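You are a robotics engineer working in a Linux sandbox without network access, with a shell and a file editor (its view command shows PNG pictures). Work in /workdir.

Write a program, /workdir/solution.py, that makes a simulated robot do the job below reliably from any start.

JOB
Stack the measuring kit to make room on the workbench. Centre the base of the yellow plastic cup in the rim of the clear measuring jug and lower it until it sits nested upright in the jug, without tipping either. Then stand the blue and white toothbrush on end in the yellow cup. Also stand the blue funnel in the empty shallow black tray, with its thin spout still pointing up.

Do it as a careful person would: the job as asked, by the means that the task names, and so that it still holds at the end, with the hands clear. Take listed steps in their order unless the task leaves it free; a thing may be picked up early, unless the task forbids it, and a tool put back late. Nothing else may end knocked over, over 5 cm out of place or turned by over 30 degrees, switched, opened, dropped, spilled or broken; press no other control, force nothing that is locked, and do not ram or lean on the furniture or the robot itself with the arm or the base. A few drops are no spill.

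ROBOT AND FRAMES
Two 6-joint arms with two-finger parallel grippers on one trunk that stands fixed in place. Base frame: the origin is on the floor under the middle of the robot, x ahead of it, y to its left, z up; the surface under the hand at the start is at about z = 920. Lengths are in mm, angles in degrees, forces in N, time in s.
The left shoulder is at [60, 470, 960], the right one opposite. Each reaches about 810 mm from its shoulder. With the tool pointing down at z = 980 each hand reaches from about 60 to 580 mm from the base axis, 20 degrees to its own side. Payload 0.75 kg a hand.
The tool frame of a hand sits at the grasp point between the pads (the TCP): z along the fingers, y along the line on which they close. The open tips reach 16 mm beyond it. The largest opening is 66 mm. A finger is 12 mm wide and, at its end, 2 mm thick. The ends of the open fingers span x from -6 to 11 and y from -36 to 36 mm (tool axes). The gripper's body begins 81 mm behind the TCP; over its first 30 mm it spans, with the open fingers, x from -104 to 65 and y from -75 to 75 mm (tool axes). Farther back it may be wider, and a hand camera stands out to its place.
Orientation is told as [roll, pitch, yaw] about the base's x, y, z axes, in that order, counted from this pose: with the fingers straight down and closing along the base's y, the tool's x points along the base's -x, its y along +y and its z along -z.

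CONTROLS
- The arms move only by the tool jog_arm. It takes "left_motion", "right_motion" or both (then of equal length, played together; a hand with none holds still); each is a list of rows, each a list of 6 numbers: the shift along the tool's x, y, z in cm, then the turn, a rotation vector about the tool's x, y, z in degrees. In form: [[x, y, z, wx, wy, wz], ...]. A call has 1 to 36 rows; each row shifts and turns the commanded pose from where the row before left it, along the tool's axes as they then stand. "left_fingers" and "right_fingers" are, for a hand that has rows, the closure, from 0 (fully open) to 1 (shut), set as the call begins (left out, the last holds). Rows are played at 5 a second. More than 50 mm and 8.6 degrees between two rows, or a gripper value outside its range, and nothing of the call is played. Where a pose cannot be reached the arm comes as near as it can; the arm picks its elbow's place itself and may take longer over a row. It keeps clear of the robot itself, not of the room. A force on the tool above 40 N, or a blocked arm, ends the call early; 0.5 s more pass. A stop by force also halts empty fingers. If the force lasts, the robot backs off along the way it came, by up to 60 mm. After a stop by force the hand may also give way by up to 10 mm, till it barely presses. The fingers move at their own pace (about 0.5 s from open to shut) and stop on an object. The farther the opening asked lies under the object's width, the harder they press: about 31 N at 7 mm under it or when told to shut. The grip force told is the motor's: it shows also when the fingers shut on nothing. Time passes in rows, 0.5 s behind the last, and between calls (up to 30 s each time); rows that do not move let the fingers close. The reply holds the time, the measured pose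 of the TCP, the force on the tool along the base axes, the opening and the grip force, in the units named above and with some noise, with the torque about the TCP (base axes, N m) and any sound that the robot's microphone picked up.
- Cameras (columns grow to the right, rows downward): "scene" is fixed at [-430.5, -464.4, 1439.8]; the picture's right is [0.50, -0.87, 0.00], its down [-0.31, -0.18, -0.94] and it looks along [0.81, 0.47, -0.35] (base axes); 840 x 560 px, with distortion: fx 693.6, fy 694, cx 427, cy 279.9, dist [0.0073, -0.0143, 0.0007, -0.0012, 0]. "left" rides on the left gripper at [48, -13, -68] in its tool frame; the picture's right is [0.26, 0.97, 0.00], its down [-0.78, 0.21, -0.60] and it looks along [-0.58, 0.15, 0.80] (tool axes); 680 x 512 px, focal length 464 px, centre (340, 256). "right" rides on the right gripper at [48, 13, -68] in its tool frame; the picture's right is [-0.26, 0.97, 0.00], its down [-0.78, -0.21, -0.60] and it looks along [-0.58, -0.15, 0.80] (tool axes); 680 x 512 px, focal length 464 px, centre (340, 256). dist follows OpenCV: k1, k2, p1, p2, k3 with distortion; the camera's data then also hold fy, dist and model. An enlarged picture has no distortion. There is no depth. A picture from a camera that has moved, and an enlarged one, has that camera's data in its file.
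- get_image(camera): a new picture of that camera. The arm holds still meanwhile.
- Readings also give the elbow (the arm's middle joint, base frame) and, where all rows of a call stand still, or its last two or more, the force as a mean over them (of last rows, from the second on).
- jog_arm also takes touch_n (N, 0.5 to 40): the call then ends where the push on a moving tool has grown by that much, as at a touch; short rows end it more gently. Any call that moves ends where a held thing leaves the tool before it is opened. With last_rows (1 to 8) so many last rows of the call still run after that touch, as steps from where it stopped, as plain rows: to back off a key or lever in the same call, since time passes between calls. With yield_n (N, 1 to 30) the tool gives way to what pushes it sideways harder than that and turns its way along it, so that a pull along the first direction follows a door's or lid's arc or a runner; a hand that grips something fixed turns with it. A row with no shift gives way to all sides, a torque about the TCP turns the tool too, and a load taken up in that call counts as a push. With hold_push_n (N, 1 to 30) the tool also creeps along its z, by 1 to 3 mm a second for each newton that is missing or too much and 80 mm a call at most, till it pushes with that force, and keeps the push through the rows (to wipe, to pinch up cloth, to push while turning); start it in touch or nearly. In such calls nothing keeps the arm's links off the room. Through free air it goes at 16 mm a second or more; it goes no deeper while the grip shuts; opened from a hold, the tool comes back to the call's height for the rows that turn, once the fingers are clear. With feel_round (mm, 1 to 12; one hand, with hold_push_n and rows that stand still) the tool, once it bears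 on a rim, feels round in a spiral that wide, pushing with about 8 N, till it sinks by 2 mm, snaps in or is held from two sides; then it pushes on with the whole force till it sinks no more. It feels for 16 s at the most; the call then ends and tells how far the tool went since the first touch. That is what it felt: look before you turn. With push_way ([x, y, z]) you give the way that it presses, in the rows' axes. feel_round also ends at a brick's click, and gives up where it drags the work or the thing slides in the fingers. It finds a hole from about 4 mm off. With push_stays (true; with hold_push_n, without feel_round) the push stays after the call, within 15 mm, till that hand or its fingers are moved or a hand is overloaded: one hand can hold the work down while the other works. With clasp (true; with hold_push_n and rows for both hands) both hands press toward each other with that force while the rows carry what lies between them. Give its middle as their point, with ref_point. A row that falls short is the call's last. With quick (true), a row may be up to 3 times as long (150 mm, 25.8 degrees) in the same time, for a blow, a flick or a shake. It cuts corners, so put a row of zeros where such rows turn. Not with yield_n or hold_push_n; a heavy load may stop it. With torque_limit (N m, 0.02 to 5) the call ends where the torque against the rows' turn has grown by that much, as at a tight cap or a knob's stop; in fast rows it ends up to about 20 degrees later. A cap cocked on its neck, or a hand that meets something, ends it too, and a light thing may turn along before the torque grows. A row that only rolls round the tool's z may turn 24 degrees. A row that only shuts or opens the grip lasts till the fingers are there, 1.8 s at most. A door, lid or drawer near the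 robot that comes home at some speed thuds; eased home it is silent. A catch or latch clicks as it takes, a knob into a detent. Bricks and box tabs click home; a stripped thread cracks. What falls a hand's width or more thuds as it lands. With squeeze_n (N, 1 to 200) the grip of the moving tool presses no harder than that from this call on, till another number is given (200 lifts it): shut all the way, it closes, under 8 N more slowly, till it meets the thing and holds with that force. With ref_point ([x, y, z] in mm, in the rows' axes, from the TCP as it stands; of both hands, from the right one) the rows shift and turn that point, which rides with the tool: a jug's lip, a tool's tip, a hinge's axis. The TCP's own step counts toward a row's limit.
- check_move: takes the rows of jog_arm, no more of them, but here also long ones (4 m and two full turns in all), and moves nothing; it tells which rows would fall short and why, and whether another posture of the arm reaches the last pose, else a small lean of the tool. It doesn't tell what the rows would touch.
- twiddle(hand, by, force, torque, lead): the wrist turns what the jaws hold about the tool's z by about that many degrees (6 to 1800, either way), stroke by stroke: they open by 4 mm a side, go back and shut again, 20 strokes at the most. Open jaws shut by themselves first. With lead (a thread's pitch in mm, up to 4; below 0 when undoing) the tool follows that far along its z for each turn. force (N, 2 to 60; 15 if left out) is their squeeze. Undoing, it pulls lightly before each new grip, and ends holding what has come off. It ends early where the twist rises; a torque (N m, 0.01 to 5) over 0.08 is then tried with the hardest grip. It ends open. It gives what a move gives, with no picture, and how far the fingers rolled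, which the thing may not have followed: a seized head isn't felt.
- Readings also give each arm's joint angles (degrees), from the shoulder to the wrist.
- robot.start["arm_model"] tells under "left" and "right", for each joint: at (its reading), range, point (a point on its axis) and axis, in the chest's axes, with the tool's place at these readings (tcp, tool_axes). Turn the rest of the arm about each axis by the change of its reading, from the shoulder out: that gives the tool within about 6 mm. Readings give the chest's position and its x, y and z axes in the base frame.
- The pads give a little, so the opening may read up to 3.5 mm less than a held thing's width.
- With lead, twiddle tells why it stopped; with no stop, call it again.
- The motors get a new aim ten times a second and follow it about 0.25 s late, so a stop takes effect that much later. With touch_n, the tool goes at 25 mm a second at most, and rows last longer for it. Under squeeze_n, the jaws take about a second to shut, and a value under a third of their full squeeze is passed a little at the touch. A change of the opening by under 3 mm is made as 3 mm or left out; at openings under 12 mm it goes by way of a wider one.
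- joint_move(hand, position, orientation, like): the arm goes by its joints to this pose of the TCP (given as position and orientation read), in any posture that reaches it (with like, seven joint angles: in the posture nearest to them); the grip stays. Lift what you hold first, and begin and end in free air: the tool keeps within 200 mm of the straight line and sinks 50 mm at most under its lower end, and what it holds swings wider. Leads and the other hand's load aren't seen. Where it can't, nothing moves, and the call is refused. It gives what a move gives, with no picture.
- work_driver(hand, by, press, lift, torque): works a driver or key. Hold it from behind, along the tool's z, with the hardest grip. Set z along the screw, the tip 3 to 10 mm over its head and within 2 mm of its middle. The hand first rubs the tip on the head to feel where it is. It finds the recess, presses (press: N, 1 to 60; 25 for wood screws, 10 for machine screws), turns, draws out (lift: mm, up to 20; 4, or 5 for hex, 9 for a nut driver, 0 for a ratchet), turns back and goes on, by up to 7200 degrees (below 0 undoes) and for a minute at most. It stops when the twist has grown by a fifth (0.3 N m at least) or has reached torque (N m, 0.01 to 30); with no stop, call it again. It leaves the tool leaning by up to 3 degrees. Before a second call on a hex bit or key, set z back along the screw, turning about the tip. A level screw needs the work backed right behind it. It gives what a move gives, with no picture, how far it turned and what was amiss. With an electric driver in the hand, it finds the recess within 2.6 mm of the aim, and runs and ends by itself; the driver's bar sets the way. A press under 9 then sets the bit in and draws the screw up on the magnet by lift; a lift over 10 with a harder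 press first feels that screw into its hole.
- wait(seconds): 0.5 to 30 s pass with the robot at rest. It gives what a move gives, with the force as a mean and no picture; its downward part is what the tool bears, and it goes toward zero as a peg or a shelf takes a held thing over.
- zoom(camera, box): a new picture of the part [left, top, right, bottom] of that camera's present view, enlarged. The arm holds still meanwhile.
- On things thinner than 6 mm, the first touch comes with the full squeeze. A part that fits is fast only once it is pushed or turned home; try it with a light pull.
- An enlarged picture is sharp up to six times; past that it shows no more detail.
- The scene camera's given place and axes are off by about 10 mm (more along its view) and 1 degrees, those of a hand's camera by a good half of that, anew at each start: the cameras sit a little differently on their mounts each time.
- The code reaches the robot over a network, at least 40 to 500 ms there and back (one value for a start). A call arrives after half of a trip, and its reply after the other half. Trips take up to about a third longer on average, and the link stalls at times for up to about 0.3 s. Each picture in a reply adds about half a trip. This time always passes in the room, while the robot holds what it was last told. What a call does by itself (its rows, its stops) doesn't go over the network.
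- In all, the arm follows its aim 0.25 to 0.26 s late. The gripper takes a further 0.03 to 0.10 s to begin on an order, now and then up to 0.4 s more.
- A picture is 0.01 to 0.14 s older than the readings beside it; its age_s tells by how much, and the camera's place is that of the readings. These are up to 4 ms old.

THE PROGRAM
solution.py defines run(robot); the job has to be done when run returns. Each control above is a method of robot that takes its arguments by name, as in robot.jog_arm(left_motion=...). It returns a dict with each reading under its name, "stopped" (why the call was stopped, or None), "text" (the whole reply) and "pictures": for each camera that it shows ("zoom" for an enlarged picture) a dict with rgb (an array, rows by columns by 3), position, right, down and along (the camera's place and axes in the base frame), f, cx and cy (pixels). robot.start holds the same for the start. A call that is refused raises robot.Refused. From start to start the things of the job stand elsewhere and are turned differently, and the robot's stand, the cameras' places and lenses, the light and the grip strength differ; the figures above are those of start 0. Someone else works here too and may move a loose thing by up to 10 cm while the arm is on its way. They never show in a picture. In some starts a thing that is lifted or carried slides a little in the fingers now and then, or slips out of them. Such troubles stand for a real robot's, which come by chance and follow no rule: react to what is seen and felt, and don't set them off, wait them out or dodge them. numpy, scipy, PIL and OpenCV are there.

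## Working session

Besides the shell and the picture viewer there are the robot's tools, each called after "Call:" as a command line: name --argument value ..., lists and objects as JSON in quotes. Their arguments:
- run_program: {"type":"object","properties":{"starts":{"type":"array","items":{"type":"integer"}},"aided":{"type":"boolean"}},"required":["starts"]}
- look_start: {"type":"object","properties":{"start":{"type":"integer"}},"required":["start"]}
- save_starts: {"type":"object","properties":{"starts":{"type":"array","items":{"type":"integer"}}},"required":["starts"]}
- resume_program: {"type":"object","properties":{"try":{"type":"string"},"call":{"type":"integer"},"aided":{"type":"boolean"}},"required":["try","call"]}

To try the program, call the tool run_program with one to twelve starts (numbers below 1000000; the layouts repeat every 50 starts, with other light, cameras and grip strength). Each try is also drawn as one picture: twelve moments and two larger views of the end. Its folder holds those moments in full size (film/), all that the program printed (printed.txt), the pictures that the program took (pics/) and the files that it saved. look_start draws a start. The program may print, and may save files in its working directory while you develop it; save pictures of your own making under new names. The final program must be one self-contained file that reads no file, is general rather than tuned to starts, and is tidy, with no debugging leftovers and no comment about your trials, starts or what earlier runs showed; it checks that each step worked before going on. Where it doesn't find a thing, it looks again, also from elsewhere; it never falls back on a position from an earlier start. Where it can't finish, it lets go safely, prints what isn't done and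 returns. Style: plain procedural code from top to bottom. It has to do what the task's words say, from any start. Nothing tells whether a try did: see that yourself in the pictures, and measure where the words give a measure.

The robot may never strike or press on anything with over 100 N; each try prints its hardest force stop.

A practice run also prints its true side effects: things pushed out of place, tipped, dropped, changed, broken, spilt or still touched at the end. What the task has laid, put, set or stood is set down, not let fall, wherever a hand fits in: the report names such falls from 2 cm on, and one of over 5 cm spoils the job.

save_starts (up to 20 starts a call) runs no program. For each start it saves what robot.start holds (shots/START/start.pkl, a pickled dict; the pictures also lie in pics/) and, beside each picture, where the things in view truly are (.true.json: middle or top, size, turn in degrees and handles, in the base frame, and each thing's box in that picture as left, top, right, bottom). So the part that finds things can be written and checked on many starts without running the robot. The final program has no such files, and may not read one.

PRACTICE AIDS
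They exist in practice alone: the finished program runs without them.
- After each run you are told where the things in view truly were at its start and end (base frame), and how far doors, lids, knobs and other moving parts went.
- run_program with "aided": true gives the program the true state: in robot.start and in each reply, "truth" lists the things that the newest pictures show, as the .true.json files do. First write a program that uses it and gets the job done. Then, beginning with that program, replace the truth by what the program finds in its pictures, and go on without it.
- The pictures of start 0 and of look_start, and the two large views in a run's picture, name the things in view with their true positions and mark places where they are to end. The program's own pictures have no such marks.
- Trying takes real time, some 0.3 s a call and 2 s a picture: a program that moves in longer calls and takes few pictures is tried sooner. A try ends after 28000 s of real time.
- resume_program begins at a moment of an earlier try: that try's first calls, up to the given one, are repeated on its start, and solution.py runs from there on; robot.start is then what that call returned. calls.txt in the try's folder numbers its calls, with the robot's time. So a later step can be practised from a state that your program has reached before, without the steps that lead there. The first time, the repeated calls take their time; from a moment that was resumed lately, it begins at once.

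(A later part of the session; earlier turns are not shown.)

```bash
cd /workdir && sed -n 1,420p solution.py
```

```text
"""Nest the cup in the jug, stand the toothbrush in the cup and the funnel in the tray.

Lengths are in mm and angles in degrees. Each arm first looks round the bench and calibrates
its joints and its camera from those pictures; all later poses are the calibrated ones.
"""
from itertools import product

import cv2
import numpy as np
from scipy.ndimage import map_coordinates
from scipy.optimize import least_squares
from scipy.spatial.transform import Rotation

BENCH, TRAVEL = 920.0, 1160.0
UP = np.array([0.0, 0.0, 1.0])
DOWN = np.diag([-1.0, 1.0, -1.0])
WOOD = np.float32([160, 118, 70])
WORKPLACE = np.array([[200.0, -700.0], [840.0, 700.0]])

# The robot. A pose is (position, axes); TIP is the middle of the fingertips in the tool frame.
JOINT_LOW = np.array([-170.0, -100.0, 5.0, -170.0, 8.0, -172.0])
JOINT_HIGH = np.array([170.0, 67.0, 170.0, 170.0, 123.0, 172.0])
TIP = np.array([4.2, 0.0, 15.5])
TIP_CORNERS = np.array([[9.0, -33, 15.5], [-0.7, -33, 15.8], [9.0, 33, 15.5], [-0.7, 33, 15.8]])
OPENING, REACH = 66.0, 601.0

# Look-round poses: bearing towards the other arm, reach, height, pitch, spin.
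SURVEY = [(5, 240, 1215, 0, 0), (28, 260, 1215, 0, 0), (50, 320, 1205, 0, 0),
          (42, 400, 1230, 18, 85), (46, 460, 1260, 36, 165), (28, 400, 1270, 34, 165),
          (8, 340, 1270, 32, 165), (15, 330, 1220, 12, 85)]


# ---------------------------------------------------------------- geometry

def turn(axis, degrees):
    c, s = np.cos(np.radians(degrees)), np.sin(np.radians(degrees))
    return np.array({'x': [[1, 0, 0], [0, c, -s], [0, s, c]],
                     'y': [[c, 0, s], [0, 1, 0], [-s, 0, c]],
                     'z': [[c, -s, 0], [s, c, 0], [0, 0, 1]]}[axis])


def rotation(vector):
    return Rotation.from_rotvec(vector, degrees=True).as_matrix()


def turn_between(axes_from, axes_to):
    return Rotation.from_matrix(axes_from.T @ axes_to).as_rotvec(degrees=True)


def unit(vector):
    return vector / np.linalg.norm(vector, axis=-1, keepdims=True)


def heading(degrees):
    return turn('z', degrees)[:, 0]


def bearing(vector):
    return np.degrees(np.arctan2(vector[1], vector[0]))


def wrap(degrees, period=360):
    return (degrees + period / 2) % period - period / 2


def on_bench(xy, height=0.0):
    return np.array([xy[0], xy[1], BENCH + height])


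def ring(radius, height, count=48):
    a = np.linspace(0, 2 * np.pi, count, endpoint=False)
    return np.c_[radius * np.cos(a), radius * np.sin(a), np.full(count, float(height))]


def attitude(yaw, pitch, spin=0.0, roll=0.0):
    """Tool axes with the fingers pitched from straight down towards the heading yaw."""
    return turn('z', yaw) @ turn('x', roll) @ turn('y', -pitch) @ turn('z', spin) @ DOWN


def forward(arm, q):
    axes = turn('z', q[0]) @ turn('y', q[1])
    elbow = arm['shoulder'] + axes @ [60, 0, 300]
    axes = axes @ turn('y', q[2])
    wrist = elbow + 300 * axes[:, 2]
    axes = axes @ turn('z', q[3]) @ turn('y', q[4]) @ turn('z', q[5])
    return wrist + 200 * axes[:, 2], axes


def solve(arm, position, axes, margin=0.0):
    """Joint angles for a tool pose, and by how much it lies beyond the reach and the joints' ranges."""
    wrist = position - 200 * axes[:, 2] - arm['shoulder']
    upper, crook = np.hypot(60, 300), np.arctan2(60, 300)
    cosine = np.clip((wrist @ wrist - upper ** 2 - 300 ** 2) / (600 * upper), -1, 1)
    bend = np.arccos(cosine)
    lift = (np.arctan2(np.hypot(*wrist[:2]), wrist[2]) - crook
            - np.arctan2(300 * np.sin(bend), upper + 300 * cosine))
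    q = np.r_[bearing(wrist), np.degrees([lift, bend + crook])]
    m = (turn('z', q[0]) @ turn('y', q[1] + q[2])).T @ axes
    q = np.r_[q, bearing(m[:, 2]), np.degrees(np.arccos(np.clip(m[2, 2], -1, 1))),
              bearing([-m[2, 0], m[2, 1]])]
    beyond = np.maximum(JOINT_LOW - q + arm['offset'], q - arm['offset'] - JOINT_HIGH) + margin
    return q, np.maximum(beyond, 0).sum() + max(np.linalg.norm(wrist) - REACH + 2 * margin, 0)


def inverse(arm, position, axes):
    """Joint angles for a tool pose, or None where it is out of reach."""
    q, beyond = solve(arm, position, axes)
    return None if beyond else q


def corrected(arm, q, position, axes):
    """Where a frame on the hand truly is when the joints read q and the frame reads so."""
    (p0, r0), (p1, r1) = forward(arm, q), forward(arm, q + arm['offset'])
    return p1 + r1 @ r0.T @ (position - p0), r1 @ r0.T @ axes


# ---------------------------------------------------------------- moving

def new_arm(robot, hand):
    side = 1 if hand == 'right' else -1
    shoulder = np.array(robot.start['chest position']) + robot.start['arm_model'][hand]['point'][1]
    arm = dict(robot=robot, hand=hand, side=side, shoulder=shoulder, views=[], offset=np.zeros(6),
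               mount=np.zeros(6), way=np.zeros(6), fingers=None,
               lag=np.c_[[0.2 * side, 0.65, 0.25, -0.4 * side, 0.1, 0], [0.2, 1.0, 0.6, 0.5, 0.3, 0.3]],
               doubt=np.tile(np.diag([0.1, 0.05]), (6, 1, 1)))
    take_readings(arm, robot.start)
    arm['command'] = arm['q'].copy()
    return arm


def take_readings(arm, reply):
    hand, side = arm['hand'], arm['side']
    arm['q'] = np.delete(reply[hand + '_joint angles'], 2) * [side, 1, 1, side, 1, side]
    arm['read'] = (np.array(reply[hand + '_position']),
                   Rotation.from_euler('xyz', reply[hand + '_orientation'], degrees=True).as_matrix() @ DOWN)
    arm['gap'] = reply[hand + '_finger_gap']


def tool(arm):
    return corrected(arm, arm['q'], *arm['read'])


def tip(arm):
    position, axes = tool(arm)
    return position + axes @ TIP


def rows_between(start, end):
    shift, swing = end[0] - start[0], turn_between(start[1], end[1])
    count = int(max(np.linalg.norm(shift) / 48, np.linalg.norm(swing) / 8.4)) + 1
    return [np.r_[(start[1] @ rotation(swing * k / count)).T @ shift / 10 / count, swing / count].tolist()
            for k in range(count)]


def learn_lag(arm, driven, travel):
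    """Kalman update of each joint's sag and of its friction band from where it came to rest."""
    for j in range(6):
        arm['doubt'][j] += np.diag([0.01, 0.004]) * (0.3 + travel / 60)
        if driven[j]:
            h = np.array([1.0, -arm['way'][j]])
            gain = arm['doubt'][j] @ h / (h @ arm['doubt'][j] @ h + 0.015)
            arm['lag'][j] += gain * (arm['q'][j] - arm['command'][j] - h @ arm['lag'][j])
            arm['doubt'][j] -= np.outer(gain, h @ arm['doubt'][j])
    arm['lag'][:, 1] = np.clip(arm['lag'][:, 1], 0.05, [0.6, 1.6, 1.2, 0.9, 0.7, 0.6])


def play(arm, path, gap=None, learn=True, slack=False):
    """Drive through joint angles, aiming past each by the joint's lag, or not if slack. False if stopped."""
    hand, at, rows, commands = arm['hand'], arm['q'].copy(), [], []
    command, moved, start = arm['command'].copy(), np.zeros(6, bool), tip(arm)
    for q in path:
        step = q - arm['offset'] - at
        active = np.abs(step) > 0.07
        arm['way'] = np.where(active, np.sign(step), arm['way'] * (not slack))
        at[active] += step[active]
        moved |= active
        aim = np.where(active | slack, at - arm['lag'][:, 0] + arm['way'] * arm['lag'][:, 1], command)
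        new = rows_between(forward(arm, command), forward(arm, aim))
        commands += [command + (aim - command) * (k + 1) / len(new) for k in range(len(new))]
        rows, command = rows + new, aim
    fingers = {} if gap is None else {hand + '_fingers': 1 - gap / OPENING}
    for k in range(0, len(rows), 36):
        try:
            reply = arm['robot'].jog_arm(**{hand + '_motion': rows[k:k + 36]}, **fingers)
        except arm['robot'].Refused as reason:
            print(f'{hand} arm refused: {reason}')
            return False
        take_readings(arm, reply)
        arm['command'] = commands[k:k + 36][-1]
        if reply['stopped']:
            print(f'{hand} arm stopped: {reply["stopped"]}')
            arm['command'] = arm['q'] - arm['lag'][:, 0]
            arm['doubt'] += np.diag([0.5, 0.0])
            return False
    if learn:
        learn_lag(arm, moved, np.linalg.norm(tip(arm) - start))
    return True


def eased(span):
    """Fractions of a move that takes span rows at full speed, with a soft start and end."""
    count = int(np.ceil(1.5 * span)) + 1
    t = np.arange(1, count + 1) / count
    return t * t * (3 - 2 * t)


def line_path(arm, start, end, speed=30.0):
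    """Joint angles along a straight move between two tool poses, or None if out of reach."""
    shift, swing = end[0] - start[0], turn_between(start[1], end[1])
    span = max(np.linalg.norm(shift) / speed, np.linalg.norm(swing) / (speed / 4))
    path = [inverse(arm, start[0] + t * shift, start[1] @ rotation(t * swing)) for t in eased(span)]
    if any(q is None for q in path) or (len(path) > 1 and np.abs(np.diff(path, axis=0)).max() > 25):
        return None
    return path


def joint_path(arm, q0, q1, speed=35.0):
    shift = np.linalg.norm(forward(arm, q1)[0] - forward(arm, q0)[0])
    return [q0 + t * (q1 - q0) for t in eased(max(shift / speed, np.abs(q1 - q0).max() / (speed / 4)))]


def miss(arm, pose):
    return tip(arm) - pose[0] - pose[1] @ TIP


def settle(arm, pose, within=1.0):
    """Correct what friction left of the way to a pose."""
    goal = inverse(arm, *pose)
    for _ in range(4):
        there = np.linalg.norm(miss(arm, pose)) < within and np.linalg.norm(turn_between(tool(arm)[1], pose[1])) < 1
        if goal is None or there or not play(arm, [goal] * 3):
            break


def go(arm, pose, speed=30.0, gap=None, straight=True, learn=True):
    """Move the tool to a pose, on a line or else by its joints. False if it did not get there."""
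    goal = inverse(arm, *pose)
    if goal is None:
        return False
    path = line_path(arm, tool(arm), pose, speed) if straight else None
    return play(arm, path or joint_path(arm, arm['q'] + arm['offset'], goal, speed), gap, learn)


def set_fingers(arm, gap):
    """Open or shut the fingers while the arm rests where it is, pushing on nothing."""
    return play(arm, [arm['q'] + arm['offset']] * 5, gap, learn=False, slack=True)


def tip_pose(point, axes):
    return point - axes @ TIP, axes


# ---------------------------------------------------------------- pictures

def balanced(rgb):
    """The picture with its colours scaled so that the bench has the colour WOOD."""
    pixels = cv2.blur(rgb, (3, 3))[::3, ::3].reshape(-1, 3).astype(np.float32) + 2
    red, yellow = np.log(pixels[:, 0] / pixels[:, 1]), np.log(pixels[:, 1] / pixels[:, 2])
    wood = (pixels[:, 0] > 75) & (np.abs(red - 0.31) < 0.11) & (np.abs(yellow - 0.53) < 0.22)
    gain = WOOD / np.median(pixels[wood], axis=0) if wood.mean() > 0.04 else 1.0
    return (rgb * gain).astype(np.float32)


def place_view(arm, view):
    position, axes = corrected(arm, view['q'], *view['read'])
    view['position'], view['axes'] = position + axes @ arm['mount'][:3], axes @ rotation(arm['mount'][3:])
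    view['tool'] = corrected(arm, view['q'], *view['read_tool'])


def look(arm, picture=None):
    picture = picture or arm['robot'].get_image(camera=arm['hand'])['pictures'][arm['hand']]
    lens = np.array([[picture['f'], 0, picture['cx']], [0, picture.get('fy', picture['f']), picture['cy']], [0, 0, 1]])
    rgb = cv2.undistort(picture['rgb'], lens, np.array(picture['dist'])) if 'dist' in picture else picture['rgb']
    axes = Rotation.from_matrix(np.c_[picture['right'], picture['down'], picture['along']]).as_matrix()
    view = dict(rgb=balanced(rgb), lens=lens, q=arm['q'].copy(), read=(np.array(picture['position']), axes),
                read_tool=arm['read'], gap=arm['gap'], arm=arm)
    place_view(arm, view)
    return view


def project(view, points):
    seen = (points - view['position']) @ view['axes'] @ view['lens'].T
    return seen[..., :2] / np.maximum(seen[..., 2:], 1.0)


def rays(view, pixels):
    return np.c_[pixels, np.ones(len(pixels))] @ np.linalg.inv(view['lens']).T @ view['axes'].T


def unproject(view, pixels, z=BENCH):
    way = rays(view, pixels)
    return view['position'] + way * (z - view['position'][2]) / way[:, 2:]


def plan_matrix(view, z, step, area):
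    """Homography from a plan's pixels (columns along y, rows along x) to the picture's."""
    return view['lens'] @ view['axes'].T @ np.c_[[0, step, 0], [step, 0, 0], np.r_[area[0], z] - view['position']]


def plan(view, image, z, step, area=WORKPLACE):
    """An image of this view redrawn as a plan of an area at the level z; zero where the view ends."""
    matrix = plan_matrix(view, z, step, area)
    rows, columns = ((area[1] - area[0]) / step).astype(int)
    depth = matrix[2, 0] * np.arange(columns) + matrix[2, 1] * np.arange(rows)[:, None] + matrix[2, 2]
    flat = cv2.warpPerspective(image.astype(np.float32), matrix, (columns, rows),
                               flags=cv2.INTER_LINEAR | cv2.WARP_INVERSE_MAP)
    return flat * ((depth > 30) & (depth < 700)).astype(np.float32)


def hues(view):
    smooth = cv2.GaussianBlur(view['rgb'], (0, 0), 0.8) + 4
    return np.log(smooth[..., 0] / smooth[..., 1]), np.log(smooth[..., 1] / smooth[..., 2]), smooth.max(axis=2)


def morph(mask, operation, size):
    return cv2.morphologyEx(mask.astype(np.uint8), operation, np.ones((size, size), np.uint8)) > 0


def wood_mask(view):
    red, yellow, bright = hues(view)
    return (bright > 70) & (np.abs(red - 0.3) < 0.16) & (yellow > 0.2) & (yellow < 0.78)


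# ---------------------------------------------------------------- calibration

def grain(view, step):
    """The plan of the wood's fine pattern in a view, and where it is valid."""
    mask = morph(morph(wood_mask(view), cv2.MORPH_CLOSE, 11), cv2.MORPH_ERODE, 7)
    valid = (plan(view, mask, BENCH, step) > 0.99).astype(np.float32)
    grey = plan(view, cv2.GaussianBlur(np.log(view['rgb'].mean(axis=2) + 10), (0, 0), 0.7 * step), BENCH, step)
    fine, coarse = (cv2.GaussianBlur(grey * valid, (0, 0), s) / (cv2.GaussianBlur(valid, (0, 0), s) + 1e-4)
                    for s in (1.0, 5.0))
    return np.clip(fine - coarse, -0.08, 0.08) * valid, valid, plan_matrix(view, BENCH, step, WORKPLACE)


def match_grain(first, second, reach, half=14):
    """Pixels of the same spots of the bench in two views, or None."""
    shared = morph(first[1] * second[1], cv2.MORPH_ERODE, 13).astype(np.uint8)
    if shared.sum() < 2000:
        return None
    edge, pairs = half + reach, []
    one, two = np.pad(first[0], edge), np.pad(second[0], edge)
    spots = cv2.goodFeaturesToTrack(first[0], 70, 0.01, 10, mask=shared, blockSize=7)
    for x, y in [] if spots is None else spots[:, 0].astype(int):
        patch = one[y + reach:y + edge + half + 1, x + reach:x + edge + half + 1]
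        score = cv2.matchTemplate(two[y:y + 2 * edge + 1, x:x + 2 * edge + 1], patch, cv2.TM_CCOEFF_NORMED)
        _, best, _, (i, j) = cv2.minMaxLoc(score)
        if best > 0.62 and 0 < i < 2 * reach and 0 < j < 2 * reach:
            before, after = np.array([score[j, i - 1], score[j - 1, i]]), np.array([score[j, i + 1], score[j + 1, i]])
            peak = np.array([i, j]) + 0.5 * (before - after) / (before + after - 2 * best - 1e-9)
            pairs.append([(x, y), peak - reach + (x, y)])
    if len(pairs) < 9:
        return None
    a, b = np.array(pairs, np.float32).transpose(1, 0, 2).copy()
    agree = cv2.estimateAffine2D(a, b, ransacReprojThreshold=1.8)[1].ravel() > 0
    if agree.sum() < max(8, 0.4 * len(pairs)):
        return None
    return (cv2.perspectiveTransform(a[agree][None], first[2])[0].astype(float),
            cv2.perspectiveTransform(b[agree][None], second[2])[0].astype(float))


def find_fingers(arm):
    """The open fingers, which stay dark in every view, and the four corners of their tips."""
    stack = np.sort([cv2.GaussianBlur(view['rgb'][..., 0], (0, 0), 0.8) for view in arm['views']], axis=0)
    brightest = stack[-2][:, ::arm['side']]
    count, labels = cv2.connectedComponents(
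        morph(brightest < 0.62 * np.median(brightest[:100]), cv2.MORPH_OPEN, 3).astype(np.uint8))
    corners, fingers = [], np.zeros(labels.shape, bool)
    for root, upper, lower in ((labels[280:380, :50], (0.45, -0.9), (1, -0.1)),
                               (labels[200:300, -50:], (-0.7, -0.7), (-1, 0.25))):
        finger = labels == np.bincount(root.ravel(), minlength=count + 1)[1:].argmax() + 1
        fingers |= finger
        points = np.argwhere(finger[:300])[:, ::-1]
        corners += [points[np.argmax(points @ upper)], points[np.argmax(points @ lower)]]
    corners = np.array(corners, float)
    if arm['side'] < 0:
        corners[:, 0] = labels.shape[1] - 1 - corners[:, 0]
    arm['fingers'] = morph(fingers[:, ::arm['side']], cv2.MORPH_DILATE, 7)
    return corners


def softened(errors):
    return errors / (1 + errors ** 2 / 2) ** 0.25


def calibrate(arm):
    """Fit the joints' offsets and the camera's mounting so that the views agree on the bench and the fingertips."""
    views, corners = arm['views'], find_fingers(arm)
    spread = np.array([0.3, 0.3, 2.5, 2.5, 3.0, 4, 4, 4, 0.7, 0.7, 0.7])

    def errors(x, matches):
        arm['offset'], arm['mount'] = np.r_[0, x[:5] * spread[:5]], x[5:] * spread[5:]
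        for view in views:
            place_view(arm, view)
        tips = np.mean([project(view, view['tool'][0] + (TIP_CORNERS * [1, arm['side'], 1]) @ view['tool'][1].T)
                        for view in views], axis=0)
        spots = [(project(views[j], unproject(views[i], a)) - b).ravel() for i, j, a, b in matches]
        return np.r_[x, softened((tips - corners).ravel() / 1.5), softened(np.concatenate([[]] + spots))]

    x = np.zeros(len(spread))
    for step, reach in ((1.6, 36), (1.0, 10)):
        grains = [grain(view, step) for view in views]
        matches = [(i, j, *found) for i in range(len(views)) for j in range(i)
                   if (found := match_grain(grains[i], grains[j], reach))]
        x = least_squares(errors, x, args=(matches,), max_nfev=25).x
        errors(x, matches)


def link(right, left):
    """Fit both base joints' offsets so that the two arms agree on the bench between them."""
    grains = [[(view, grain(view, 1.3)) for view in arm['views']] for arm in (right, left)]
    matches = [(a, b, *found) for (a, first), (b, second) in product(*grains)
               if (found := match_grain(first, second, 24))]

    def errors(x):
        right['offset'][0], left['offset'][0] = x
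        for view in right['views'] + left['views']:
            place_view(view['arm'], view)
        apart = [(unproject(a, p) - unproject(b, q))[:, :2].ravel() for a, b, p, q in matches]
        return np.r_[x, softened(np.concatenate([[]] + apart))]
```

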